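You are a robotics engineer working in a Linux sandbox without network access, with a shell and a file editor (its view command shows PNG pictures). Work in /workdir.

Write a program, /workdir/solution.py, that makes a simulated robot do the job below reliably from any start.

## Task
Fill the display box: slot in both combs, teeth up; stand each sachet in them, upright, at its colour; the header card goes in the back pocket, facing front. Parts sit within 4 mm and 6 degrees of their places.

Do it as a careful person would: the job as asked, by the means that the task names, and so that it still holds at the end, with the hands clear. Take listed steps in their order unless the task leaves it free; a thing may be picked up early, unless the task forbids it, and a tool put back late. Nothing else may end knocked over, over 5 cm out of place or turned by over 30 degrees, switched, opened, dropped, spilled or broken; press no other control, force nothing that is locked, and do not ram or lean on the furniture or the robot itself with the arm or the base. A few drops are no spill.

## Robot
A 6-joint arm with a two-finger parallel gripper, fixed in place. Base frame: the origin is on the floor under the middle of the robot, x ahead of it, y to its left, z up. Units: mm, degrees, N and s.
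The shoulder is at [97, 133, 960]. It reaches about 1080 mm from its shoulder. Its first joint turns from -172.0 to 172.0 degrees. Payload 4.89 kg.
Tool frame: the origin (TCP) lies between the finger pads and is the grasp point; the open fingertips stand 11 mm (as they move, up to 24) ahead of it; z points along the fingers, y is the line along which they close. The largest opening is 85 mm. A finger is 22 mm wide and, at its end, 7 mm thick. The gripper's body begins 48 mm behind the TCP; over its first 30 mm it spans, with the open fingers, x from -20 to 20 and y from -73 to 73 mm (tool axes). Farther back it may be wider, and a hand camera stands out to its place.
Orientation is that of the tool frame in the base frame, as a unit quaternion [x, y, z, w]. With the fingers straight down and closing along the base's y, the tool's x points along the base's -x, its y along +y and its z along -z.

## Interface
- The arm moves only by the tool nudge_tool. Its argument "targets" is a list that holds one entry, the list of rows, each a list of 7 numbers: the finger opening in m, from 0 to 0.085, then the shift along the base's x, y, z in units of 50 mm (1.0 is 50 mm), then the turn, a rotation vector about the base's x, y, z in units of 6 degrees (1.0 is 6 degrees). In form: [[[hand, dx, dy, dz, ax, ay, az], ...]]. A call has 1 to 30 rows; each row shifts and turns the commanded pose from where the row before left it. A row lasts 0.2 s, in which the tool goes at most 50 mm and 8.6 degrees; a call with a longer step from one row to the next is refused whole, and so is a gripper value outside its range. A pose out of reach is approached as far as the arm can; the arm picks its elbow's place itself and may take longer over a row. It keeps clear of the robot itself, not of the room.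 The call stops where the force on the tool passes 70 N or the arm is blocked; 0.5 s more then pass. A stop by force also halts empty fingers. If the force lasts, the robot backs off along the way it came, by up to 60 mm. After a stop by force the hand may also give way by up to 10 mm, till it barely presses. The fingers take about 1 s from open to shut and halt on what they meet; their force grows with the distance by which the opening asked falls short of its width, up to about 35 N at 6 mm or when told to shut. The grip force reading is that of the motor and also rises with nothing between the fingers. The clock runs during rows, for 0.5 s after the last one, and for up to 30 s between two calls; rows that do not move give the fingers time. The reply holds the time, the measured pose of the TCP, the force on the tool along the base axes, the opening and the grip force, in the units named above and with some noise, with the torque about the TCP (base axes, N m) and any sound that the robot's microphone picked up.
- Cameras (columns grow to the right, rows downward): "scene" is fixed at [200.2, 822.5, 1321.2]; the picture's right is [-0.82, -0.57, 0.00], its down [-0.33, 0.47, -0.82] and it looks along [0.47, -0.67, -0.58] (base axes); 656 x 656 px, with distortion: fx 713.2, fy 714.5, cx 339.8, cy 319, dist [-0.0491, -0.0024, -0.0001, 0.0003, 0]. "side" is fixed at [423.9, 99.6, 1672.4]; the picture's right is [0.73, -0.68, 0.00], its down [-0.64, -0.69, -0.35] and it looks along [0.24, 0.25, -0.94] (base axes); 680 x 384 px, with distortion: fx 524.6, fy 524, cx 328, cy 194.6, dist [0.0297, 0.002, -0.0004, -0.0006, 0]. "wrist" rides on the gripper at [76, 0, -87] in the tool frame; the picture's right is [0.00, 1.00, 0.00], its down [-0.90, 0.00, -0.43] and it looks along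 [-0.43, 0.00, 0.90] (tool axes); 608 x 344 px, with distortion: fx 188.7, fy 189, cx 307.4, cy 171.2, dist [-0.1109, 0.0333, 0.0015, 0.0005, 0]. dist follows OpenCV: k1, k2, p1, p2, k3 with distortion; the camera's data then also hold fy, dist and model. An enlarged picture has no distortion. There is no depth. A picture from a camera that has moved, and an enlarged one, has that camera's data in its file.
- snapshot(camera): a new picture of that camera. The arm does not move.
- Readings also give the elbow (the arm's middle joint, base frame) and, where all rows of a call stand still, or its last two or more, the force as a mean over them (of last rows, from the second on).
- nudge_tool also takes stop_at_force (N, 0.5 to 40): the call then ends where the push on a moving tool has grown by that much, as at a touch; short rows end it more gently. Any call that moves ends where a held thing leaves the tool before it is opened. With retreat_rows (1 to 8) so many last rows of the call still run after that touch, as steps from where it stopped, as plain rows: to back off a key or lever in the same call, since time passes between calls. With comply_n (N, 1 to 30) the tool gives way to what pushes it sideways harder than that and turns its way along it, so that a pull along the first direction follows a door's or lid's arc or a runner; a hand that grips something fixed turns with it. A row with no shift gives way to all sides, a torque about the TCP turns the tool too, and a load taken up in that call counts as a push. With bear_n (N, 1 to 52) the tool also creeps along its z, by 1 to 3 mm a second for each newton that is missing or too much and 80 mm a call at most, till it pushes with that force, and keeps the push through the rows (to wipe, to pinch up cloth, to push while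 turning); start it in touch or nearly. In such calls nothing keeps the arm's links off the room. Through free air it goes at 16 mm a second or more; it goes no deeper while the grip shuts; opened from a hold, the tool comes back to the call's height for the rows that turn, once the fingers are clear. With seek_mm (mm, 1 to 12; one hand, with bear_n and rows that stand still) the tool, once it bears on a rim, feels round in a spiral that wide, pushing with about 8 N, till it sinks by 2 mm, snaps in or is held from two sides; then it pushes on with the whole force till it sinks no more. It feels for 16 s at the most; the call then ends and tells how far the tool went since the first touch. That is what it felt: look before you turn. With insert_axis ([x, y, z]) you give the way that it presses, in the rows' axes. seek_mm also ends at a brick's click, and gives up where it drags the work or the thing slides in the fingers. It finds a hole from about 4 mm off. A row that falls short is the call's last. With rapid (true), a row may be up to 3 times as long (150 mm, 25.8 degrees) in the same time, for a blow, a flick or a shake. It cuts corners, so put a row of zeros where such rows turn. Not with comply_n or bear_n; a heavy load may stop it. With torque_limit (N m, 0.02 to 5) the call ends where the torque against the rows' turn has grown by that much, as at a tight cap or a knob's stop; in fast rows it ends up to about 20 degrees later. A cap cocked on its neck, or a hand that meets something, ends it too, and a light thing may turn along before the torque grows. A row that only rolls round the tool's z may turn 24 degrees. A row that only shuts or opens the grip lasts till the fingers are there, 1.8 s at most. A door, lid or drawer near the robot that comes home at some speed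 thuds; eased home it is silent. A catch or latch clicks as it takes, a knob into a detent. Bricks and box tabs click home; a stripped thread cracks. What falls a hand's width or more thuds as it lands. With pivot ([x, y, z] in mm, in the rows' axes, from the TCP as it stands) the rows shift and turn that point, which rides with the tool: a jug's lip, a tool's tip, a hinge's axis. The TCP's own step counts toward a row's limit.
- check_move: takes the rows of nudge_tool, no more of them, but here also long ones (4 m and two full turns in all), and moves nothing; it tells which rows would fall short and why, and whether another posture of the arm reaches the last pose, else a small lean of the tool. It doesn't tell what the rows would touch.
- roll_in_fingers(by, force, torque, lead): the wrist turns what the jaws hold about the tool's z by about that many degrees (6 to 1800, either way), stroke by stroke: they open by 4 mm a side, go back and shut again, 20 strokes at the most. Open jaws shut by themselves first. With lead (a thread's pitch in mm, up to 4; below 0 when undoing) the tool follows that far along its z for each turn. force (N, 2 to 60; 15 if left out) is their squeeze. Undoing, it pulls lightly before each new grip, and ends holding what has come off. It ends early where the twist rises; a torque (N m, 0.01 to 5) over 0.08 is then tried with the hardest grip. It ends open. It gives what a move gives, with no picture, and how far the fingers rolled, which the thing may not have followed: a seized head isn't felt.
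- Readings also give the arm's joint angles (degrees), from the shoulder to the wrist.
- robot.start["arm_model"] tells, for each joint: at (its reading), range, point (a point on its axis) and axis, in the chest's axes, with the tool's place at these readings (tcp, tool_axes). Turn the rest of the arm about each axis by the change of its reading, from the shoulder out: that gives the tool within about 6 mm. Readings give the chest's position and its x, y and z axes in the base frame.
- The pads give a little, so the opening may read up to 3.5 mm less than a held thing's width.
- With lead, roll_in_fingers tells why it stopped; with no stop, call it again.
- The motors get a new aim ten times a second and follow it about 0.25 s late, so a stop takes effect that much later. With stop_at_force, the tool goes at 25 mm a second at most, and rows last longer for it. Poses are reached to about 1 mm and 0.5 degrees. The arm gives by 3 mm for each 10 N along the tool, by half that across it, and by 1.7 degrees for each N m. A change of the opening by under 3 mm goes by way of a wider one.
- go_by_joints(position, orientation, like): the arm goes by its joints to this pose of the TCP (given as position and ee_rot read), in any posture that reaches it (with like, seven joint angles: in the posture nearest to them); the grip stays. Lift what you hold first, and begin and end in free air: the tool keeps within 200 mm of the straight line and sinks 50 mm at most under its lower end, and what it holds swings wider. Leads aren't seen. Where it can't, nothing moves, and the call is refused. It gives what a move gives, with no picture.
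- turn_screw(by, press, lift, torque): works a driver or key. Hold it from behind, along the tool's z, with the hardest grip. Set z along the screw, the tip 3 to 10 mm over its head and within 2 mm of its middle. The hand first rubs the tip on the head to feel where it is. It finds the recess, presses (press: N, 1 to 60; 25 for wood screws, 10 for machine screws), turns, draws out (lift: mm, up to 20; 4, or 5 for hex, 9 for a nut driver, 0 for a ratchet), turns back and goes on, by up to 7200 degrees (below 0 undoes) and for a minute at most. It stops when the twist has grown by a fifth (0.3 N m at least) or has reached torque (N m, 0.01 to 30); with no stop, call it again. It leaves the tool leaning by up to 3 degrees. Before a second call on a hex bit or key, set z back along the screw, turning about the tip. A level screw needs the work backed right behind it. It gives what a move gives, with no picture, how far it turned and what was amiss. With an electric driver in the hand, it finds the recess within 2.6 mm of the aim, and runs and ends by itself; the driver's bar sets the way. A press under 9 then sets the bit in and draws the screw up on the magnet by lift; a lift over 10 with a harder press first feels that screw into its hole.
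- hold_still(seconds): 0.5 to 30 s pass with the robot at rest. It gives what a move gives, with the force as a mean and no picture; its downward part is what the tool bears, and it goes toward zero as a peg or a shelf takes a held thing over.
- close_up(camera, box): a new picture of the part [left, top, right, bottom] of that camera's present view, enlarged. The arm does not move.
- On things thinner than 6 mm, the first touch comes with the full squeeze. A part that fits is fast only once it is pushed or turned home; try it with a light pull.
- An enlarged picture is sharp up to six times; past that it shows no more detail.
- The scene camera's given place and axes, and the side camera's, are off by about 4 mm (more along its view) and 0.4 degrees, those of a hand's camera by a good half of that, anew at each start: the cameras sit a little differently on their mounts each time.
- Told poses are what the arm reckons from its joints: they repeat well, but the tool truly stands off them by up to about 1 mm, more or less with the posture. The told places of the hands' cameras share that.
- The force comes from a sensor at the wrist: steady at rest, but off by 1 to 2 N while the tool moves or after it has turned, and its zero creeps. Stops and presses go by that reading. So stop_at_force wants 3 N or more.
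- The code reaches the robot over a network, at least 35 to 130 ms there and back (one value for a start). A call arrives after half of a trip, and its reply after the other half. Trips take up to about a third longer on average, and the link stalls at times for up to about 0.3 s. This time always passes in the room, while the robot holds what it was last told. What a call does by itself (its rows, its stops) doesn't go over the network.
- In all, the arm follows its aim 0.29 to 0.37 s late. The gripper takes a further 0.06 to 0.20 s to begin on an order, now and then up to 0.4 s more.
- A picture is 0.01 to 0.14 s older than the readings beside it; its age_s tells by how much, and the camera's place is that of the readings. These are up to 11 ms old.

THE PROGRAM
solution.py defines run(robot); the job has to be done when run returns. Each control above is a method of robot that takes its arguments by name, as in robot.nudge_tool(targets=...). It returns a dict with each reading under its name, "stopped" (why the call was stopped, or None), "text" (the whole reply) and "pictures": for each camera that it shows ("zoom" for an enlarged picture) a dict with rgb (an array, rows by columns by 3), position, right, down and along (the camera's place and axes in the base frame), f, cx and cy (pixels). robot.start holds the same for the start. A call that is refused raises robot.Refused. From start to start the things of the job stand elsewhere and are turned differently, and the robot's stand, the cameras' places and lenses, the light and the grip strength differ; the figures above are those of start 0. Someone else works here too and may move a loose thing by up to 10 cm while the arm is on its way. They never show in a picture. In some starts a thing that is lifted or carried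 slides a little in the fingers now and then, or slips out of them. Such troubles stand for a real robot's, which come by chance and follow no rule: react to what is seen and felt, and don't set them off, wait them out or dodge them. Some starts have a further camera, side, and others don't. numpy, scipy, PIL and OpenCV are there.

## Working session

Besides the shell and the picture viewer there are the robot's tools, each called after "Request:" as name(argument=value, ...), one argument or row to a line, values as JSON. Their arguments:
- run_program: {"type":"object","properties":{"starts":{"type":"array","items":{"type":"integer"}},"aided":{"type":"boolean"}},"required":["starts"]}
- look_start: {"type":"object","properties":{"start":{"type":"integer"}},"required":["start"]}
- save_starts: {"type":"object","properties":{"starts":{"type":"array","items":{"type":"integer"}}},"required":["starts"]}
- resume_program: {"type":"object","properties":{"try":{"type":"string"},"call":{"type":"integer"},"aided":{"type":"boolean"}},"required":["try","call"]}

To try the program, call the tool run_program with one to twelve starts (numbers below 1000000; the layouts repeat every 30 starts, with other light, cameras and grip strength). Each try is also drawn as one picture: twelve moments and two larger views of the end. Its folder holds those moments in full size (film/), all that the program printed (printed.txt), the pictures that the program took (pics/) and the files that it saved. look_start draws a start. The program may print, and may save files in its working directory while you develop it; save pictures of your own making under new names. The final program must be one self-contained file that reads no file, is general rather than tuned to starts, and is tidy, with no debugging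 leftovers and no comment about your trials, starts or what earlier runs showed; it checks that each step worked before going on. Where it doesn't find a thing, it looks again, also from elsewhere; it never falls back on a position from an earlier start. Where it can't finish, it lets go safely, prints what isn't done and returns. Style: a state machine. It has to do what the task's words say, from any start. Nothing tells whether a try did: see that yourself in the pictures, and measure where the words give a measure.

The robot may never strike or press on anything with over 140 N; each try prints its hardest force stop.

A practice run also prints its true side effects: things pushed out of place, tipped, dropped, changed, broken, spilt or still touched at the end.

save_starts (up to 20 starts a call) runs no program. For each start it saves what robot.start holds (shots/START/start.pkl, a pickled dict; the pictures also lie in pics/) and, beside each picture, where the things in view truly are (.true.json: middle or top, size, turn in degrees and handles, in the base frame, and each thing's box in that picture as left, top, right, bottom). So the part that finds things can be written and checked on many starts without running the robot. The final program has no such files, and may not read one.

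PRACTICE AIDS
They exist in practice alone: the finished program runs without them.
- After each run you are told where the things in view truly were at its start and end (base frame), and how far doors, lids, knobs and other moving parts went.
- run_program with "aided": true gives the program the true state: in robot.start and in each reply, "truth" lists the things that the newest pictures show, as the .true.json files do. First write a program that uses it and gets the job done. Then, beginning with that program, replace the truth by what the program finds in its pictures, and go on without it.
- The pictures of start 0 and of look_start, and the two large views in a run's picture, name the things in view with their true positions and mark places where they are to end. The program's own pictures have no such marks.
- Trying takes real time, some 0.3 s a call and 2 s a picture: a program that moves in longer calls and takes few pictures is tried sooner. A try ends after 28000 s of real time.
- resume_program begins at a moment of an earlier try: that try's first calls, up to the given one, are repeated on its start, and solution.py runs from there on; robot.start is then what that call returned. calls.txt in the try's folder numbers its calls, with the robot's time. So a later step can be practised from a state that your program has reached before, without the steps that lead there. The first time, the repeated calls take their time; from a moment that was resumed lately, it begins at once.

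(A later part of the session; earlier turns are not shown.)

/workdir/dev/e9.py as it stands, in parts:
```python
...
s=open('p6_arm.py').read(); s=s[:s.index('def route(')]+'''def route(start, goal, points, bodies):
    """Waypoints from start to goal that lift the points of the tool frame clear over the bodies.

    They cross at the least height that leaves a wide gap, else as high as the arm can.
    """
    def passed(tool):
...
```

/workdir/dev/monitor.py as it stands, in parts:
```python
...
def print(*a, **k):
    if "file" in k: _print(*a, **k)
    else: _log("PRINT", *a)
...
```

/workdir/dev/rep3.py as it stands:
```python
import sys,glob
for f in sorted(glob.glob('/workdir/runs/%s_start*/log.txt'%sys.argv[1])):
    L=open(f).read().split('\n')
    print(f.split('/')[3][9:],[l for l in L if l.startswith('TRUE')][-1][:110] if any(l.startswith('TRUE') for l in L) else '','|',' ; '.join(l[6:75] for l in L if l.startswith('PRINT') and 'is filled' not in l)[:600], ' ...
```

Request:
run_program(
  starts=[145,46,68,66,101,75,43,84,121,125],
  aided=true,
)

```text
start 145: the program ran to its end; ended at 464 s after 272 calls; force stops 0; side effects: none; picture: runs/035_start145/film.png
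truly, at the start (base frame, mm): display box middle [736.0, 438.0, 748.0], turned -44.0 degrees; card comb middle [690.0, 277.0, 745.0], turned -36.0 degrees; card comb middle [711.0, 306.0, 745.0], turned -36.0 degrees; mint sachet middle [851.0, 329.0, 764.0], turned 30.0 degrees; mint sachet middle [491.0, 572.0, 764.0], turned 36.0 degrees; mint sachet middle [897.0, 248.0, 764.0], turned 30.0 degrees; chamomile sachet middle [527.0, 521.0, 764.0], turned 36.0 degrees; chamomile sachet middle [882.0, 275.0, 764.0], turned 30.0 degrees; chamomile sachet middle [473.0, 597.0, 764.0], turned 36.0 degrees; hibiscus sachet middle [866.0, 302.0, 764.0], turned 30.0 degrees; hibiscus sachet middle [509.0, 547.0, 764.0], turned 36.0 degrees; hibiscus sachet middle [545.0, 496.0, 764.0], turned 36.0 degrees; header card middle [652.0, 645.0, 791.0], turned -53.0 degrees; sachet rack middle [509.0, 547.0, 734.0], turned -54.0 degrees
truly, at the end (base frame, mm): display box middle [731.0, 442.0, 748.0], turned -44.0 degrees; card comb middle [749.0, 462.0, 745.0], turned -44.0 degrees; card comb middle [707.0, 418.0, 745.0], turned -44.0 degrees; mint sachet middle [697.0, 469.0, 776.0], turned 46.0 degrees; mint sachet middle [681.0, 485.0, 776.0], turned 46.0 degrees; mint sachet middle [665.0, 499.0, 776.0], turned 46.0 degrees; chamomile sachet middle [728.0, 439.0, 776.0], turned 46.0 degrees; chamomile sachet middle [744.0, 425.0, 776.0], turned 46.0 degrees; chamomile sachet middle [713.0, 456.0, 776.0], turned 46.0 degrees; hibiscus sachet middle [789.0, 380.0, 776.0], turned 46.0 degrees; hibiscus sachet middle [776.0, 394.0, 776.0], turned 46.0 degrees; hibiscus sachet middle [759.0, 410.0, 776.0], turned 46.0 degrees; header card middle [774.0, 487.0, 791.0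], turned -44.0 degrees; comb rack middle [701.0, 292.0, 728.0], turned 54.0 degrees; sachet rack middle [874.0, 288.0, 734.0], turned -60.0 degrees; crimping iron plug middle [1064.0, 421.0, 764.0], turned -135.0 degrees
truly, parts that move: crimping iron jaw turns from 16 (shut) to 0 (open) degrees: 16 at the start, 16 to 16 on the way, 16 at the end

start 46: the program ran to its end; ended at 520 s after 326 calls; force stops 0; side effects: none; picture: runs/035_start46/film.png
truly, at the start (base frame, mm): display box middle [782.0, 460.0, 748.0], turned 148.0 degrees; card comb middle [670.0, 349.0, 745.0], turned -42.0 degrees; card comb middle [694.0, 375.0, 745.0], turned -42.0 degrees; mint sachet middle [857.0, 314.0, 764.0], turned 35.0 degrees; mint sachet middle [493.0, 595.0, 764.0], turned 48.0 degrees; mint sachet middle [910.0, 238.0, 764.0], turned 35.0 degrees; chamomile sachet middle [539.0, 553.0, 764.0], turned 48.0 degrees; chamomile sachet middle [892.0, 263.0, 764.0], turned 35.0 degrees; chamomile sachet middle [470.0, 615.0, 764.0], turned 48.0 degrees; hibiscus sachet middle [874.0, 289.0, 764.0], turned 35.0 degrees; hibiscus sachet middle [516.0, 574.0, 764.0], turned 48.0 degrees; hibiscus sachet middle [562.0, 532.0, 764.0], turned 48.0 degrees; header card middle [627.0, 606.0, 791.0], turned -40.0 degrees; sachet rack middle [516.0, 574.0, 734.0], turned -42.0 degrees; comb rack middle [682.0, 362.0, 728.0], turned 48.0 degrees; card rack middle [626.0, 605.0, 733.0], turned 50.0 degrees
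truly, at the end (base frame, mm): display box middle [779.0, 461.0, 748.0], turned 148.0 degrees; card comb middle [765.0, 439.0, 745.0], turned -32.0 degrees; card comb middle [797.0, 491.0, 745.0], turned -32.0 degrees; mint sachet middle [817.0, 442.0, 776.0], turned 58.0 degrees; mint sachet middle [855.0, 420.0, 776.0], turned 58.0 degrees; mint sachet middle [836.0, 431.0, 776.0], turned 58.0 degrees; chamomile sachet middle [781.0, 465.0, 776.0], turned 58.0 degrees; chamomile sachet middle [763.0, 477.0, 776.0], turned 58.0 degrees; chamomile sachet middle [799.0, 454.0, 776.0], turned 58.0 degrees; hibiscus sachet middle [708.0, 511.0, 776.0], turned 58.0 degrees; hibiscus sachet middle [727.0, 499.0, 776.0], turned 58.0 degrees; hibiscus sachet middle [745.0, 488.0, 776.0], turned 58.0 degrees; header card middle [610.0, 606.0, 748.0], turned -113.0 degrees; sachet rack middle [883.0, 276.0, 734.0], turned -55.0 degrees; comb rack middle [682.0, 362.0, 728.0], turned 48.0 degrees; crimping iron plug middle [1064.0, 421.0, 764.0], turned -135.0 degrees
truly, parts that move: crimping iron jaw turns from 16 (shut) to 0 (open) degrees: 16 at the start, 16 to 16 on the way, 16 at the end

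start 68: the program ran to its end; ended at 458 s after 270 calls; force stops 0; side effects: none; picture: runs/035_start68/film.png
truly, at the start (base frame, mm): display box middle [758.0, 377.0, 748.0], turned -26.0 degrees; card comb middle [628.0, 252.0, 745.0], turned -38.0 degrees; card comb middle [650.0, 280.0, 745.0], turned -38.0 degrees; mint sachet middle [836.0, 229.0, 764.0], turned 51.0 degrees; mint sachet middle [523.0, 494.0, 764.0], turned 44.0 degrees; mint sachet middle [908.0, 170.0, 764.0], turned 51.0 degrees; chamomile sachet middle [566.0, 450.0, 764.0], turned 44.0 degrees; chamomile sachet middle [884.0, 189.0, 764.0], turned 51.0 degrees; chamomile sachet middle [502.0, 517.0, 764.0], turned 44.0 degrees; hibiscus sachet middle [860.0, 209.0, 764.0], turned 51.0 degrees; hibiscus sachet middle [545.0, 472.0, 764.0], turned 44.0 degrees; hibiscus sachet middle [588.0, 427.0, 764.0], turned 44.0 degrees; header card middle [592.0, 592.0, 791.0], turned -42.0 degrees; comb rack middle [639.0, 266.0, 728.0], turned 52.0 degrees; sachet rack middle [545.0, 472.0, 734.0], turned -46.0 degrees; sachet rack middle [872.0, 199.0, 734.0], turned -39.0 degrees
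truly, at the end (base frame, mm): display box middle [752.0, 381.0, 748.0], turned -26.0 degrees; card comb middle [763.0, 404.0, 745.0], turned -26.0 degrees; card comb middle [737.0, 350.0, 745.0], turned -25.0 degrees; mint sachet middle [712.0, 396.0, 776.0], turned 64.0 degrees; mint sachet middle [673.0, 415.0, 776.0], turned 64.0 degrees; mint sachet middle [691.0, 405.0, 776.0], turned 64.0 degrees; chamomile sachet middle [770.0, 369.0, 776.0], turned 64.0 degrees; chamomile sachet middle [750.0, 377.0, 776.0], turned 64.0 degrees; chamomile sachet middle [731.0, 388.0, 776.0], turned 64.0 degrees; hibiscus sachet middle [808.0, 349.0, 776.0], turned 64.0 degrees; hibiscus sachet middle [828.0, 340.0, 776.0], turned 64.0 degrees; hibiscus sachet middle [789.0, 359.0, 776.0], turned 64.0 degrees; header card middle [779.0, 437.0, 791.0], turned -26.0 degrees; sachet rack middle [872.0, 199.0, 734.0], turned -39.0 degrees; comb rack middle [639.0, 266.0, 728.0], turned 52.0 degrees; crimping iron plug middle [1064.0, 350.0, 764.0], turned -135.0 degrees

start 66: the program ran to its end; ended at 462 s after 282 calls; force stops 0; side effects: none; picture: runs/035_start66/film.png
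truly, at the start (base frame, mm): display box middle [799.0, 418.0, 748.0], turned -45.0 degrees; card comb middle [722.0, 297.0, 745.0], turned -41.0 degrees; card comb middle [746.0, 324.0, 745.0], turned -41.0 degrees; mint sachet middle [870.0, 247.0, 764.0], turned 40.0 degrees; mint sachet middle [531.0, 489.0, 764.0], turned 50.0 degrees; mint sachet middle [929.0, 176.0, 764.0], turned 40.0 degrees; chamomile sachet middle [578.0, 449.0, 764.0], turned 50.0 degrees; chamomile sachet middle [910.0, 200.0, 764.0], turned 40.0 degrees; chamomile sachet middle [507.0, 509.0, 764.0], turned 50.0 degrees; hibiscus sachet middle [890.0, 223.0, 764.0], turned 40.0 degrees; hibiscus sachet middle [554.0, 469.0, 764.0], turned 50.0 degrees; hibiscus sachet middle [602.0, 429.0, 764.0], turned 50.0 degrees; header card middle [652.0, 557.0, 791.0], turned -36.0 degrees; comb rack middle [734.0, 311.0, 728.0], turned 49.0 degrees
truly, at the end (base frame, mm): display box middle [793.0, 423.0, 748.0], turned -45.0 degrees; card comb middle [812.0, 441.0, 745.0], turned -45.0 degrees; card comb middle [769.0, 398.0, 745.0], turned -45.0 degrees; mint sachet middle [759.0, 451.0, 776.0], turned 45.0 degrees; mint sachet middle [743.0, 465.0, 776.0], turned 45.0 degrees; mint sachet middle [732.0, 480.0, 776.0], turned 45.0 degrees; chamomile sachet middle [775.0, 436.0, 776.0], turned 45.0 degrees; chamomile sachet middle [790.0, 421.0, 776.0], turned 45.0 degrees; chamomile sachet middle [805.0, 405.0, 776.0], turned 45.0 degrees; hibiscus sachet middle [851.0, 360.0, 776.0], turned 45.0 degrees; hibiscus sachet middle [835.0, 375.0, 776.0], turned 45.0 degrees; hibiscus sachet middle [820.0, 390.0, 776.0], turned 45.0 degrees; header card middle [836.0, 466.0, 791.0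], turned -45.0 degrees; comb rack middle [734.0, 311.0, 728.0], turned 49.0 degrees; sachet rack middle [900.0, 211.0, 734.0], turned -49.0 degrees; crimping iron plug middle [1099.0, 386.0, 764.0], turned -135.0 degrees

start 101: the program ran to its end; ended at 489 s after 280 calls; force stops 0; side effects: none; picture: runs/035_start101/film.png
truly, at the start (base frame, mm): display box middle [789.0, 505.0, 748.0], turned -43.0 degrees; card comb middle [684.0, 357.0, 745.0], turned -39.0 degrees; card comb middle [707.0, 386.0, 745.0], turned -39.0 degrees; mint sachet middle [820.0, 284.0, 764.0], turned 35.0 degrees; mint sachet middle [540.0, 610.0, 764.0], turned 42.0 degrees; mint sachet middle [874.0, 208.0, 764.0], turned 35.0 degrees; chamomile sachet middle [582.0, 564.0, 764.0], turned 42.0 degrees; chamomile sachet middle [856.0, 234.0, 764.0], turned 35.0 degrees; chamomile sachet middle [519.0, 633.0, 764.0], turned 42.0 degrees; hibiscus sachet middle [838.0, 259.0, 764.0], turned 35.0 degrees; hibiscus sachet middle [561.0, 587.0, 764.0], turned 42.0 degrees; hibiscus sachet middle [602.0, 541.0, 764.0], turned 42.0 degrees; header card middle [649.0, 693.0, 791.0], turned -39.0 degrees; comb rack middle [696.0, 372.0, 728.0], turned 51.0 degrees; sachet rack middle [561.0, 587.0, 734.0], turned -48.0 degrees
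truly, at the end (base frame, mm): display box middle [785.0, 508.0, 748.0], turned -43.0 degrees; card comb middle [803.0, 527.0, 745.0], turned -43.0 degrees; card comb middle [762.0, 483.0, 745.0], turned -43.0 degrees; mint sachet middle [752.0, 535.0, 776.0], turned 47.0 degrees; mint sachet middle [737.0, 548.0, 776.0], turned 47.0 degrees; mint sachet middle [719.0, 565.0, 776.0], turned 47.0 degrees; chamomile sachet middle [798.0, 490.0, 776.0], turned 47.0 degrees; chamomile sachet middle [782.0, 506.0, 776.0], turned 47.0 degrees; chamomile sachet middle [767.0, 521.0, 776.0], turned 47.0 degrees; hibiscus sachet middle [844.0, 446.0, 776.0], turned 47.0 degrees; hibiscus sachet middle [828.0, 461.0, 776.0], turned 47.0 degrees; hibiscus sachet middle [813.0, 476.0, 776.0], turned 47.0 degrees; header card middle [825.0, 552.0, 791.0], turned -43.0 degrees; comb rack middle [695.0, 371.0, 728.0], turned 51.0 degrees; sachet rack middle [847.0, 246.0, 734.0], turned -55.0 degrees; crimping iron cord middle [879.0, 681.0, 729.0]

start 75: the program ran to its end; ended at 530 s after 316 calls; force stops 0; side effects: none; picture: runs/035_start75/film.png
truly, at the start (base frame, mm): display box middle [835.0, 384.0, 748.0], turned -38.0 degrees; card comb middle [727.0, 245.0, 745.0], turned -39.0 degrees; card comb middle [750.0, 273.0, 745.0], turned -39.0 degrees; mint sachet middle [861.0, 171.0, 764.0], turned 48.0 degrees; mint sachet middle [592.0, 491.0, 764.0], turned 75.0 degrees; mint sachet middle [930.0, 109.0, 764.0], turned 48.0 degrees; chamomile sachet middle [652.0, 475.0, 764.0], turned 75.0 degrees; chamomile sachet middle [907.0, 130.0, 764.0], turned 48.0 degrees; chamomile sachet middle [562.0, 499.0, 764.0], turned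 75.0 degrees; hibiscus sachet middle [884.0, 150.0, 764.0], turned 48.0 degrees; hibiscus sachet middle [622.0, 483.0, 764.0], turned 75.0 degrees; hibiscus sachet middle [682.0, 467.0, 764.0], turned 75.0 degrees; header card middle [706.0, 582.0, 791.0], turned -53.0 degrees
truly, at the end (base frame, mm): display box middle [830.0, 388.0, 748.0], turned -37.0 degrees; card comb middle [810.0, 361.0, 745.0], turned -37.0 degrees; card comb middle [846.0, 409.0, 745.0], turned -37.0 degrees; mint sachet middle [794.0, 412.0, 776.0], turned 53.0 degrees; mint sachet middle [776.0, 425.0, 776.0], turned 53.0 degrees; mint sachet middle [760.0, 437.0, 776.0], turned 53.0 degrees; chamomile sachet middle [811.0, 398.0, 776.0], turned 53.0 degrees; chamomile sachet middle [827.0, 385.0, 776.0], turned 53.0 degrees; chamomile sachet middle [516.0, 508.0, 736.0], turned 76.0 degrees; hibiscus sachet middle [895.0, 333.0, 776.0], turned 53.0 degrees; hibiscus sachet middle [879.0, 347.0, 776.0], turned 53.0 degrees; hibiscus sachet middle [862.0, 360.0, 776.0], turned 53.0 degrees; header card middle [867.0, 437.0, 791.0], turned -38.0 degrees; comb rack middle [738.0, 259.0, 728.0], turned 51.0 degrees; sachet rack middle [897.0, 139.0, 734.0], turned -42.0 degrees; crimping iron plug middle [1135.0, 350.0, 764.0], turned -135.0 degrees
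truly, parts that move: crimping iron jaw turns from 16 (shut) to 0 (open) degrees: 16 at the start, 16 to 16 on the way, 16 at the end

start 43: the program ran to its end; ended at 520 s after 290 calls; force stops 0; side effects: none; picture: runs/035_start43/film.png
truly, at the start (base frame, mm): display box middle [919.0, 387.0, 748.0], turned -37.0 degrees; card comb middle [723.0, 321.0, 745.0], turned -58.0 degrees; card comb middle [754.0, 341.0, 745.0], turned -58.0 degrees; mint sachet middle [871.0, 198.0, 764.0], turned 50.0 degrees; mint sachet middle [616.0, 547.0, 764.0], turned 58.0 degrees; mint sachet middle [942.0, 138.0, 764.0], turned 50.0 degrees; chamomile sachet middle [669.0, 514.0, 764.0], turned 58.0 degrees; chamomile sachet middle [918.0, 158.0, 764.0], turned 50.0 degrees; chamomile sachet middle [590.0, 564.0, 764.0], turned 58.0 degrees; hibiscus sachet middle [894.0, 178.0, 764.0], turned 50.0 degrees; hibiscus sachet middle [642.0, 531.0, 764.0], turned 58.0 degrees; hibiscus sachet middle [695.0, 498.0, 764.0], turned 58.0 degrees; header card middle [722.0, 619.0, 791.0], turned -43.0 degrees; comb rack middle [738.0, 331.0, 728.0], turned 32.0 degrees; sachet rack middle [906.0, 168.0, 734.0], turned -40.0 degrees
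truly, at the end (base frame, mm): display box middle [912.0, 396.0, 748.0], turned -38.0 degrees; card comb middle [928.0, 416.0, 745.0], turned -38.0 degrees; card comb middle [891.0, 368.0, 745.0], turned -37.0 degrees; mint sachet middle [876.0, 419.0, 776.0], turned 52.0 degrees; mint sachet middle [840.0, 444.0, 776.0], turned 52.0 degrees; mint sachet middle [859.0, 432.0, 776.0], turned 52.0 degrees; chamomile sachet middle [911.0, 394.0, 776.0], turned 52.0 degrees; chamomile sachet middle [926.0, 379.0, 776.0], turned 52.0 degrees; chamomile sachet middle [893.0, 406.0, 776.0], turned 52.0 degrees; hibiscus sachet middle [977.0, 340.0, 776.0], turned 52.0 degrees; hibiscus sachet middle [960.0, 353.0, 776.0], turned 52.0 degrees; hibiscus sachet middle [943.0, 366.0, 776.0], turned 52.0 degrees; header card middle [949.0, 443.0, 791.0], turned -37.0 degrees; sachet rack middle [910.0, 165.0, 734.0], turned -42.0 degrees; comb rack middle [740.0, 332.0, 728.0], turned 32.0 degrees; crimping iron plug middle [1170.0, 386.0, 764.0], turned -135.0 degrees
truly, parts that move: crimping iron jaw turns from 16 (shut) to 0 (open) degrees: 16 at the start, 16 to 16 on the way, 16 at the end

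start 84: the program ran to its end; ended at 494 s after 285 calls; force stops 0; side effects: none; picture: runs/035_start84/film.png
truly, at the start (base frame, mm): display box middle [790.0, 412.0, 748.0], turned -45.0 degrees; card comb middle [688.0, 322.0, 745.0], turned -43.0 degrees; card comb middle [712.0, 348.0, 745.0], turned -43.0 degrees; mint sachet middle [837.0, 226.0, 764.0], turned 14.0 degrees; mint sachet middle [568.0, 567.0, 764.0], turned 25.0 degrees; mint sachet middle [859.0, 135.0, 764.0], turned 14.0 degrees; chamomile sachet middle [594.0, 511.0, 764.0], turned 25.0 degrees; chamomile sachet middle [852.0, 166.0, 764.0], turned 14.0 degrees; chamomile sachet middle [555.0, 595.0, 764.0], turned 25.0 degrees; hibiscus sachet middle [844.0, 196.0, 764.0], turned 14.0 degrees; hibiscus sachet middle [581.0, 539.0, 764.0], turned 25.0 degrees; hibiscus sachet middle [607.0, 483.0, 764.0], turned 25.0 degrees; header card middle [676.0, 616.0, 791.0], turned -38.0 degrees
truly, at the end (base frame, mm): display box middle [786.0, 415.0, 748.0], turned -44.0 degrees; card comb middle [804.0, 435.0, 745.0], turned -44.0 degrees; card comb middle [762.0, 391.0, 745.0], turned -44.0 degrees; mint sachet middle [737.0, 459.0, 776.0], turned 46.0 degrees; mint sachet middle [752.0, 444.0, 776.0], turned 46.0 degrees; mint sachet middle [721.0, 474.0, 776.0], turned 46.0 degrees; chamomile sachet middle [767.0, 429.0, 776.0], turned 46.0 degrees; chamomile sachet middle [797.0, 399.0, 776.0], turned 46.0 degrees; chamomile sachet middle [783.0, 414.0, 776.0], turned 46.0 degrees; hibiscus sachet middle [844.0, 353.0, 776.0], turned 46.0 degrees; hibiscus sachet middle [829.0, 368.0, 776.0], turned 46.0 degrees; hibiscus sachet middle [814.0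, 384.0, 776.0], turned 46.0 degrees; header card middle [828.0, 459.0, 791.0], turned -45.0 degrees; comb rack middle [700.0, 335.0, 728.0], turned 47.0 degrees; sachet rack middle [848.0, 180.0, 734.0], turned -77.0 degrees; crimping iron plug middle [1099.0, 386.0, 764.0], turned -135.0 degrees
truly, parts that move: crimping iron jaw turns from 16 (shut) to 0 (open) degrees: 16 at the start, 16 to 16 on the way, 16 at the end

start 121: the program ran to its end; ended at 497 s after 297 calls; force stops 0; side effects: none; picture: runs/035_start121/film.png
truly, at the start (base frame, mm): display box middle [833.0, 386.0, 748.0], turned -47.0 degrees; card comb middle [701.0, 252.0, 745.0], turned -44.0 degrees; card comb middle [726.0, 278.0, 745.0], turned -44.0 degrees; mint sachet middle [841.0, 158.0, 764.0], turned 51.0 degrees; mint sachet middle [570.0, 445.0, 764.0], turned 43.0 degrees; mint sachet middle [913.0, 99.0, 764.0], turned 51.0 degrees; chamomile sachet middle [612.0, 399.0, 764.0], turned 43.0 degrees; chamomile sachet middle [889.0, 119.0, 764.0], turned 51.0 degrees; chamomile sachet middle [549.0, 467.0, 764.0], turned 43.0 degrees; hibiscus sachet middle [865.0, 138.0, 764.0], turned 51.0 degrees; hibiscus sachet middle [591.0, 422.0, 764.0], turned 43.0 degrees; hibiscus sachet middle [634.0, 377.0, 764.0], turned 43.0 degrees; header card middle [641.0, 526.0, 791.0], turned -63.0 degrees; sachet rack middle [591.0, 422.0, 734.0], turned -47.0 degrees; card rack middle [639.0, 525.0, 733.0], turned 27.0 degrees; comb rack middle [714.0, 265.0, 728.0], turned 46.0 degrees
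truly, at the end (base frame, mm): display box middle [829.0, 392.0, 748.0], turned -47.0 degrees; card comb middle [848.0, 410.0, 745.0], turned -47.0 degrees; card comb middle [803.0, 368.0, 745.0], turned -47.0 degrees; mint sachet middle [781.0, 437.0, 776.0], turned 43.0 degrees; mint sachet middle [767.0, 453.0, 776.0], turned 43.0 degrees; mint sachet middle [796.0, 421.0, 776.0], turned 43.0 degrees; chamomile sachet middle [811.0, 406.0, 776.0], turned 43.0 degrees; chamomile sachet middle [840.0, 374.0, 776.0], turned 43.0 degrees; chamomile sachet middle [825.0, 390.0, 776.0], turned 43.0 degrees; hibiscus sachet middle [884.0, 326.0, 776.0], turned 43.0 degrees; hibiscus sachet middle [869.0, 343.0, 776.0], turned 43.0 degrees; hibiscus sachet middle [855.0, 358.0, 776.0], turned 43.0 degrees; header card middle [874.0, 434.0, 791.0], turned -48.0 degrees; comb rack middle [714.0, 265.0, 728.0], turned 46.0 degrees; sachet rack middle [878.0, 128.0, 734.0], turned -39.0 degrees; crimping iron plug middle [1135.0, 350.0, 764.0], turned -135.0 degrees

start 125: the program ran to its end; ended at 715 s after 391 calls; force stops 0; side effects: none; picture: runs/035_start125/film.png
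truly, at the start (base frame, mm): display box middle [870.0, 417.0, 748.0], turned -45.0 degrees; card comb middle [749.0, 333.0, 745.0], turned -40.0 degrees; card comb middle [772.0, 361.0, 745.0], turned -40.0 degrees; mint sachet middle [910.0, 238.0, 764.0], turned 33.0 degrees; mint sachet middle [612.0, 539.0, 764.0], turned 20.0 degrees; mint sachet middle [960.0, 159.0, 764.0], turned 33.0 degrees; chamomile sachet middle [634.0, 481.0, 764.0], turned 20.0 degrees; chamomile sachet middle [944.0, 185.0, 764.0], turned 33.0 degrees; chamomile sachet middle [601.0, 568.0, 764.0], turned 20.0 degrees; hibiscus sachet middle [927.0, 212.0, 764.0], turned 33.0 degrees; hibiscus sachet middle [623.0, 510.0, 764.0], turned 20.0 degrees; hibiscus sachet middle [645.0, 452.0, 764.0], turned 20.0 degrees; header card middle [712.0, 595.0, 791.0], turned -34.0 degrees
truly, at the end (base frame, mm): display box middle [868.0, 420.0, 748.0], turned -45.0 degrees; card comb middle [843.0, 395.0, 745.0], turned -45.0 degrees; card comb middle [886.0, 438.0, 745.0], turned -45.0 degrees; mint sachet middle [819.0, 463.0, 776.0], turned 45.0 degrees; mint sachet middle [834.0, 448.0, 776.0], turned 45.0 degrees; mint sachet middle [804.0, 479.0, 776.0], turned 45.0 degrees; chamomile sachet middle [881.0, 402.0, 776.0], turned 45.0 degrees; chamomile sachet middle [850.0, 433.0, 776.0], turned 45.0 degrees; chamomile sachet middle [865.0, 418.0, 776.0], turned 45.0 degrees; hibiscus sachet middle [925.0, 356.0, 776.0], turned 45.0 degrees; hibiscus sachet middle [909.0, 370.0, 776.0], turned 45.0 degrees; hibiscus sachet middle [897.0, 385.0, 776.0], turned 45.0 degrees; header card middle [910.0, 462.0, 791.0], turned -45.0 degrees; comb rack middle [760.0, 347.0, 728.0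], turned 50.0 degrees; sachet rack middle [936.0, 198.0, 734.0], turned -58.0 degrees; crimping iron plug middle [1170.0, 385.0, 764.0], turned -135.0 degrees
truly, parts that move: crimping iron jaw turns from 16 (shut) to 0 (open) degrees: 16 at the start, 16 to 16 on the way, 16 at the end
```

```bash
cd /workdir/dev; python3 rep3.py 035; cat /tmp/dry.txt | grep -v '~~~' | cut -c1-250; cd ../runs; for r in 035_start46 035_start75; do echo == $r; n=$(grep -n  "slid in the\|not between\|left the tool" $r/log.txt | head -3| cut -d: -f1); for k in $n; do sed -n "$((k-6)),$((k+1))p" $r/log.txt | grep -v "miss\|fit " | cut -c1-175; echo; done; done
```

```text
101 TRUE ok [2.2 5. ] [] |  
121 TRUE ok [1.5 1. ] [] | lift: the yellow sachet is not between the fingers 
125 TRUE ok [2.5 5. ] [] | carry: stopped in row 8: the held thing left the tool; the commanded  ; found 0.15 [696.7 347.  768.2] yaw 90 tilt 160 lean 16 z [718. 819.]  ; found 0.93 [685.5 354.5 736.7] yaw 127 tilt 106 lean 74 z [720. 753.] ; rescue None cpu 2 ; the fingers have no room at the fallen yellow sachet ; found 1.03 [685.4 354.8 736.8] yaw 127 tilt 105 lean 74 z [720. 753.] ; rescue open 85 at [ 37.3 -11.2  38. ] tilt 32/55 slot [624.8 509.4] c ; found 0.96 [627.  511.3 782.8] yaw 111 tilt 90 lean 2 z [725. 840.] e ; rescue open 22 at [-1.4  0.  78.6] tilt 45/45 slot [911.6 238.5] cpu  
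145 TRUE ok [2. 3.] [] |  
43 TRUE ok [2.6 2.2] [] | the header card caught on the way in ; the header card caught on the way in 
46 TRUE BAD [243.7 133.1] ['header card [220.2 -94.9 -43.5] 89/99'] | carry: stopped in row 12: the held thing left the tool; the commanded ; Not done: header card 
66 TRUE ok [2.5 5. ] [] | the green sachet caught on the way in ; the green sachet caught on the way in 
68 TRUE ok [1.6 1. ] [] |  
75 TRUE BAD [22.   1.4] ['yellow sachet in slot 6 [-0.2 22.   0. ] 0/0'] | lift: the green sachet is not between the fingers ; the yellow sachet slid in the fingers ; put_back: stopped in row 3: the held thing left the tool; the command ; found 0.92 [516.3 507.2 737. ] yaw 76 tilt 113 lean 67 z [719. 755.]  ; rescue None cpu 1 ; the fingers have no room at the fallen yellow sachet ; found 1.02 [516.1 507.3 737. ] yaw 76 tilt 112 lean 68 z [719. 755.]  ; rescue None cpu 1 ; the fingers have no room at the fallen yellow sachet ; Not done: yellow sachet in slot 6 
84 TRUE ok [2.5 3. ] [] | approach: no grip on the green sachet reaches its place 
105 935 23 [806. 469. 120.  30.] {'^^^^^^^^^^^^^^^^^^^^^^^^^^^^^^^^^^^^^^^^^^^^^^^^^^^^^^^^^^^^^^\n  File "/workdir/dev/dry.py", line 21, in nudge_tool\n    s.w=r[0]*1000 if r[0]>0 or not s.job.handling else s.job.kind.width\n                        
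108 909 12 [806. 443. 109.  30.] {'^^^^^^^^^^^^^^^^^^^^^^^^^^^^^^^^^^^^^^^^^^^^^^^^^^^^^^^^^^^^^^\n  File "/workdir/dev/dry.py", line 21, in nudge_tool\n    s.w=r[0]*1000 if r[0]>0 or not s.job.handling else s.job.kind.width\n                        
126 898 9 [806. 415. 106.  30.] {'^^^^^^^^^^^^^^^^^^^^^^^^^^^^^^^^^^^^^^^^^^^^^^^^^^^^^^^^^^^^^^\n  File "/workdir/dev/dry.py", line 21, in nudge_tool\n    s.w=r[0]*1000 if r[0]>0 or not s.job.handling else s.job.kind.width\n                         
138 938 12 [806. 452. 109.  30.] {'^^^^^^^^^^^^^^^^^^^^^^^^^^^^^^^^^^^^^^^^^^^^^^^^^^^^^^^^^^^^^^\n  File "/workdir/dev/dry.py", line 21, in nudge_tool\n    s.w=r[0]*1000 if r[0]>0 or not s.job.handling else s.job.kind.width\n                        
141 932 15 [805. 421. 112.  30.] {'^^^^^^^^^^^^^^^^^^^^^^^^^^^^^^^^^^^^^^^^^^^^^^^^^^^^^^^^^^^^^^\n  File "/workdir/dev/dry.py", line 21, in nudge_tool\n    s.w=r[0]*1000 if r[0]>0 or not s.job.handling else s.job.kind.width\n                        
155 939 15 [806. 607. 112.  30.] {'^^^^^^^^^^^^^^^^^^^^^^^^^^^^^^^^^^^^^^^^^^^^^^^^^^^^^^^^^^^^^^\n  File "/workdir/dev/dry.py", line 21, in nudge_tool\n    s.w=r[0]*1000 if r[0]>0 or not s.job.handling else s.job.kind.width\n                        
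161 913 10 [806. 538. 107.  30.] {'^^^^^^^^^^^^^^^^^^^^^^^^^^^^^^^^^^^^^^^^^^^^^^^^^^^^^^^^^^^^^^\n  File "/workdir/dev/dry.py", line 21, in nudge_tool\n    s.w=r[0]*1000 if r[0]>0 or not s.job.handling else s.job.kind.width\n                        
170 944 -156 [806. 463. 124.  12.] {'approach: no grip on the card comb reaches its place': 6, 'Not done: front comb, green sachet in slot 1, green sachet in slot 2, green sachet in slot 3, yellow sachet in slot 4, yellow sachet in slot 5, yellow sac
191 932 13 [806. 423. 110.  30.] {'^^^^^^^^^^^^^^^^^^^^^^^^^^^^^^^^^^^^^^^^^^^^^^^^^^^^^^^^^^^^^^\n  File "/workdir/dev/dry.py", line 21, in nudge_tool\n    s.w=r[0]*1000 if r[0]>0 or not s.job.handling else s.job.kind.width\n                        
198 936 11 [806. 457. 108.  30.] {'^^^^^^^^^^^^^^^^^^^^^^^^^^^^^^^^^^^^^^^^^^^^^^^^^^^^^^^^^^^^^^\n  File "/workdir/dev/dry.py", line 21, in nudge_tool\n    s.w=r[0]*1000 if r[0]>0 or not s.job.handling else s.job.kind.width\n                        
== 035_start46
STATE lift header card | header card cpu 32
    #251 t413 n3 d[-0.   0.1 29.8] -> [625.9, 604.4, 879.0] F[-0.1, -0.2, -0.6] T[0.04, 0.0, -0.01] w2.8 q7 -102 
    #252 t414 n2 d[ 0.1 -0.1 27.9] -> [626.1, 604.3, 907.3] F[0.0, -0.2, -0.9] T[0.03, 0.02, -0.02] w2.8 q7 -102 
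STATE carry header card | header card cpu 32
    #253 t417 n28 d[ 119.8 -194.9   67.4] -> [662.5, 545.1, 974.4] F[-0.9, -1.3, -0.1] T[0.16, -0.14, -0.01] w0.0 q7 -55 stopped in row 12: the held thing left the tool; the c
PRINT carry: stopped in row 12: the held thing left the tool; the commanded pose is now the measured one

    #251 t413 n3 d[-0.   0.1 29.8] -> [625.9, 604.4, 879.0] F[-0.1, -0.2, -0.6] T[0.04, 0.0, -0.01] w2.8 q7 -102 
    #252 t414 n2 d[ 0.1 -0.1 27.9] -> [626.1, 604.3, 907.3] F[0.0, -0.2, -0.9] T[0.03, 0.02, -0.02] w2.8 q7 -102 
STATE carry header card | header card cpu 32
    #253 t417 n28 d[ 119.8 -194.9   67.4] -> [662.5, 545.1, 974.4] F[-0.9, -1.3, -0.1] T[0.16, -0.14, -0.01] w0.0 q7 -55 stopped in row 12: the held thing left the tool; the c
PRINT carry: stopped in row 12: the held thing left the tool; the commanded pose is now the measured one
STATE recover header card | header card cpu 32

== 035_start75
    #110 t188 n5 d[ -0.    0.1 -42.1] -> [862.1, 170.3, 801.9] F[-0.2, 0.3, -0.6] T[-0.05, -0.03, 0.0] w22.1 q7 -45 
    #111 t190 n3 d[0. 0. 0.] -> [862.1, 170.4, 801.9] F[-0.6, 0.2, -0.4] T[-0.01, -0.08, 0.02] w5.2 q7 -45 
STATE lift green sachet | green sachet in slot 3 cpu 25
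    #112 t191 n3 d[ 0.1 -0.2 29.9] -> [862.0, 170.5, 832.3] F[0.5, -0.1, -1.0] T[0.02, 0.06, 0.0] w0.0 q7 -45 
PRINT lift: the green sachet is not between the fingers
STATE recover green sachet | green sachet in slot 3 cpu 25

    #153 t250 n3 d[0. 0. 0.] -> [561.8, 497.9, 801.7] F[-0.3, 0.5, -0.2] T[-0.09, -0.06, -0.01] w5.2 q7 -42 
STATE lift yellow sachet | yellow sachet in slot 4 cpu 27
    #154 t251 n3 d[-0.1 -0.3 29.9] -> [561.8, 498.1, 831.5] F[-0.3, -0.1, -1.4] T[0.01, -0.05, -0.02] w5.2 q7 -42 
    #155 t252 n3 d[ 0.  -0.1 70.1] -> [561.6, 497.9, 901.9] F[-0.1, 0.8, -1.1] T[-0.11, 0.0, -0.01] w2.9 q7 -42 
PRINT the yellow sachet slid in the fingers
STATE put_back yellow sachet | yellow sachet in slot 4 cpu 27

    #154 t251 n3 d[-0.1 -0.3 29.9] -> [561.8, 498.1, 831.5] F[-0.3, -0.1, -1.4] T[0.01, -0.05, -0.02] w5.2 q7 -42 
    #155 t252 n3 d[ 0.  -0.1 70.1] -> [561.6, 497.9, 901.9] F[-0.1, 0.8, -1.1] T[-0.11, 0.0, -0.01] w2.9 q7 -42 
PRINT the yellow sachet slid in the fingers
STATE put_back yellow sachet | yellow sachet in slot 4 cpu 27
    #156 t253 n30 d[  0.   -0.  -58.7] -> [561.6, 498.0, 900.4] F[-0.2, -0.5, 0.0] T[0.07, -0.03, -0.01] w0.0 q7 -42 stopped in row 3: the held thing left the tool; the comman
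PRINT put_back: stopped in row 3: the held thing left the tool; the commanded pose is now the measured one
```

```bash
cd /workdir/runs; python3 - <<'EOF'
import re,glob,numpy as np
from collections import Counter
# height of the touch in the box against the height of the grasp, for sachets; pitch of the grips
S=[];P=[]
for f in sorted(glob.glob('0*_start*/log.txt')):
    n=int(f[:3])
    if n not in(14,15,16,17,18,19,20,28,33,34,35): continue
    state='';zg=None;last=None
    for l in open(f):
        if l.startswith('STATE'):
            w=l.split(); 
            if w[1]=='lift' and 'sachet' in l.split('|')[0]: zg=last
            if w[1]=='release' and 'sachet' in l.split('|')[0] and zg: S.append((f[:14],last[0]-zg[0],last[1])); zg=None
            state=l
        m=re.search(r'-> \[(\S+), (\S+), (\S+)\].* w(\S+) q7',l)
        if m: last=(float(m.group(3)),float(m.group(4)))
        m=re.match(r'  grip \(array\(\[(.*?)\]\), array\(\[(.*?)\]\)',l)
        if m and 'sachet' in state.split('|')[0] and n>=28: P.append(abs(round(float(m.group(2).split(',')[1]))))
d=np.array([s[1] for s in S]); print(len(d),np.percentile(d,[1,10,50,90,99]))
print([(s[0],round(s[1]-np.median(d),1),s[2]) for s in S if abs(s[1]-np.median(d))>3])
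print(sorted(Counter(P).items()))
EOF
sed -n 1,200p /workdir/runs/035_start84/log.txt | grep -B3 -A3 "no grip" | cut -c1-170; grep -B3 -A3 "no grip" /workdir/runs/035_start84/log.txt | cut -c1-170
```

```text
781 [11.5 11.8 12.  12.3 18.7]
[('014_start25/lo', np.float64(3.2), 5.2), ('014_start4/log', np.float64(3.7), 5.2), ('014_start43/lo', np.float64(18.0), 5.1), ('014_start43/lo', np.float64(4.9), 5.1), ('015_start4/log', np.float64(6.5), 5.2), ('015_start43/lo', np.float64(4.6), 5.1), ('015_start65/lo', np.float64(5.4), 5.3), ('015_start65/lo', np.float64(4.3), 5.3), ('015_start65/lo', np.float64(3.4), 5.3), ('015_start65/lo', np.float64(6.3), 5.3), ('015_start73/lo', np.float64(3.2), 5.1), ('015_start73/lo', np.float64(5.5), 5.1), ('015_start73/lo', np.float64(4.4), 5.1), ('016_start46/lo', np.float64(4.2), 5.3), ('017_start60/lo', np.float64(5.3), 5.2), ('017_start62/lo', np.float64(11.4), 5.2), ('017_start62/lo', np.float64(6.1), 5.2), ('017_start62/lo', np.float64(6.5), 5.2), ('017_start63/lo', np.float64(5.7), 5.1), ('017_start68/lo', np.float64(5.9), 5.1), ('017_start70/lo', np.float64(6.2), 5.0), ('017_start70/lo', np.float64(5.8), 5.0), ('017_start74/lo', np.float64(5.7), 5.0), ('017_start75/lo', np.float64(3.1), 5.2), ('018_start66/lo', np.float64(6.0), 5.2), ('018_start66/lo', np.float64(4.7), 5.2), ('018_start68/lo', np.float64(6.2), 5.1), ('018_start75/lo', np.float64(7.9), 5.2), ('020_start101/l', np.float64(7.1), 5.2), ('020_start101/l', np.float64(5.7), 5.2), ('028_start143/l', np.float64(8.3), 5.3), ('028_start145/l', np.float64(4.2), 5.2), ('028_start145/l', np.float64(6.6), 5.2), ('028_start146/l', np.float64(3.4), 5.2), ('028_start147/l', np.float64(4.6), 5.2), ('028_start147/l', np.float64(3.7), 5.2), ('033_start153/l', np.float64(3.5), 5.3), ('033_start155/l',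 np.float64(5.4), 5.0), ('033_start198/l', np.float64(6.3), 5.3), ('033_start198/l', np.float64(3.1), 5.3), ('034_start16/lo', np.float64(6.3), 5.1), ('035_start125/l', np.float64(6.4), 5.3), ('035_start125/l', np.float64(7.6), 5.3), ('035_start145/l', np.float64(5.3), 5.2), ('035_start43/lo', np.float64(8.7), 5.1), ('035_start43/lo', np.float64(4.8), 5.1), ('035_start46/lo', np.float64(6.2), 5.3), ('035_start46/lo', np.float64(3.2), 5.3), ('035_start46/lo', np.float64(4.5), 5.3), ('035_start66/lo', np.float64(7.6), 5.2), ('035_start66/lo', np.float64(5.0), 5.2), ('035_start68/lo', np.float64(6.4), 5.1)]
[(0, 267), (5, 32), (10, 19), (15, 9), (20, 6), (25, 4), (30, 3)]
STATE choose green sachet | green sachet in slot 2 cpu 21
STATE approach green sachet | green sachet in slot 3 cpu 21
  grip None
PRINT approach: no grip on the green sachet reaches its place
STATE recover green sachet | green sachet in slot 3 cpu 22
    #107 t187 n4 d[ 0.5 -0.  47.5] -> [772.4, 425.3, 920.6] F[0.1, 0.0, -0.3] T[0.0, 0.02, -0.02] w8.1 q7 -24 
      miss [ 0.1  0.3 -0.2] [-0.0, -0.0, -0.0]
```

```bash
cd /workdir; ls; ls dev; wc -l dev/p[0-9]_*; tail -5 /tmp/dry.txt; pgrep -af dry.py
```

```text
cases027.pkl
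dev
dev_v1
dev_v2
dev_v3
dev_v4
dev_v5
dev_v6
dev_v7
dev_v8
found027.pkl
ls_truth.py
montage.py
pics
runs
shots
solution.py
start0
aided1.py
base.py
build.py
bundle.py
cal0.pkl
cases.py
devlib.py
dry.py
e1.py
e10.py
e2.py
e3.py
e4.py
e5.py
e6.py
e7.py
e8.py
e9.py
explore2.py
explore3.py
finals.py
fits.py
geo.py
m1.py
m2.py
monitor.py
p1_geometry.py
p2_shapes.py
p3_fit.py
p4_find.py
p5_fallen.py
p6_arm.py
p7_plan.py
p8_rescue.py
p9_job.py
probe.py
reach.py
reach2.py
rep.py
rep2.py
rep3.py
show.py
slides.py
sub.py
t1.py
t10.py
t11.py
t12.py
t13.py
t14.py
t15.py
t16.py
t17.py
t18.py
t19.py
t2.py
t20.py
t21.py
t22.py
t23.py
t24.py
t25.py
t26.py
t27.py
t28.py
t29.py
t3.py
t30.py
t31.py
t32.py
t33.py
t34.py
t35.py
t36.py
t37.py
t38.py
t39.py
t4.py
t40.py
t41.py
t42.py
t43.py
t44.py
t45.py
t46.py
t47.py
t48.py
t49.py
t5.py
t50.py
t51.py
t52.py
t53.py
t54.py
t55.py
t56.py
t57.py
t58.py
t59.py
t6.py
t60.py
t61.py
t7.py
t8.py
t9.py
tile.py
x_card.py
x_draw.py
x_drop.py
x_flat.py
x_lean.py
x_lift.py
x_lift2.py
x_quick.py
   68 dev/p1_geometry.py
  203 dev/p2_shapes.py
  213 dev/p3_fit.py
  198 dev/p4_find.py
   80 dev/p5_fallen.py
  172 dev/p6_arm.py
  149 dev/p7_plan.py
   71 dev/p8_rescue.py
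  634 dev/p9_job.py
 1788 total
155 939 15 [806. 607. 112.  30.] {'^^^^^^^^^^^^^^^^^^^^^^^^^^^^^^^^^^^^^^^^^^^^^^^^^^^^^^^^^^^^^^\n  File "/workdir/dev/dry.py", line 21, in nudge_tool\n    s.w=r[0]*1000 if r[0]>0 or not s.job.handling else s.job.kind.width\n                                 ^^^^^^^^^^\n  File "/workdir/dev/p9_job.py", line 93, in kind\n    return self.handling.kind\n           ^^^^^^^^^^^^^^^^^^\nAttributeError: \'NoneType\' object has no attribute \'kind\'\n': 1, 
161 913 10 [806. 538. 107.  30.] {'^^^^^^^^^^^^^^^^^^^^^^^^^^^^^^^^^^^^^^^^^^^^^^^^^^^^^^^^^^^^^^\n  File "/workdir/dev/dry.py", line 21, in nudge_tool\n    s.w=r[0]*1000 if r[0]>0 or not s.job.handling else s.job.kind.width\n                                 ^^^^^^^^^^\n  File "/workdir/dev/p9_job.py", line 93, in kind\n    return self.handling.kind\n           ^^^^^^^^^^^^^^^^^^\nAttributeError: \'NoneType\' object has no attribute \'kind\'\n': 1, 
170 944 -156 [806. 463. 124.  12.] {'approach: no grip on the card comb reaches its place': 6, 'Not done: front comb, green sachet in slot 1, green sachet in slot 2, green sachet in slot 3, yellow sachet in slot 4, yellow sachet in slot 5, yellow sachet in slot 6, red sachet in slot 7, red sachet in slot 8, red sachet in slot 9': 1}
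191 932 13 [806. 423. 110.  30.] {'^^^^^^^^^^^^^^^^^^^^^^^^^^^^^^^^^^^^^^^^^^^^^^^^^^^^^^^^^^^^^^\n  File "/workdir/dev/dry.py", line 21, in nudge_tool\n    s.w=r[0]*1000 if r[0]>0 or not s.job.handling else s.job.kind.width\n                                 ^^^^^^^^^^\n  File "/workdir/dev/p9_job.py", line 93, in kind\n    return self.handling.kind\n           ^^^^^^^^^^^^^^^^^^\nAttributeError: \'NoneType\' object has no attribute \'kind\'\n': 1, 
198 936 11 [806. 457. 108.  30.] {'^^^^^^^^^^^^^^^^^^^^^^^^^^^^^^^^^^^^^^^^^^^^^^^^^^^^^^^^^^^^^^\n  File "/workdir/dev/dry.py", line 21, in nudge_tool\n    s.w=r[0]*1000 if r[0]>0 or not s.job.handling else s.job.kind.width\n                                 ^^^^^^^^^^\n  File "/workdir/dev/p9_job.py", line 93, in kind\n    return self.handling.kind\n           ^^^^^^^^^^^^^^^^^^\nAttributeError: \'NoneType\' object has no attribute \'kind\'\n': 1, 
```

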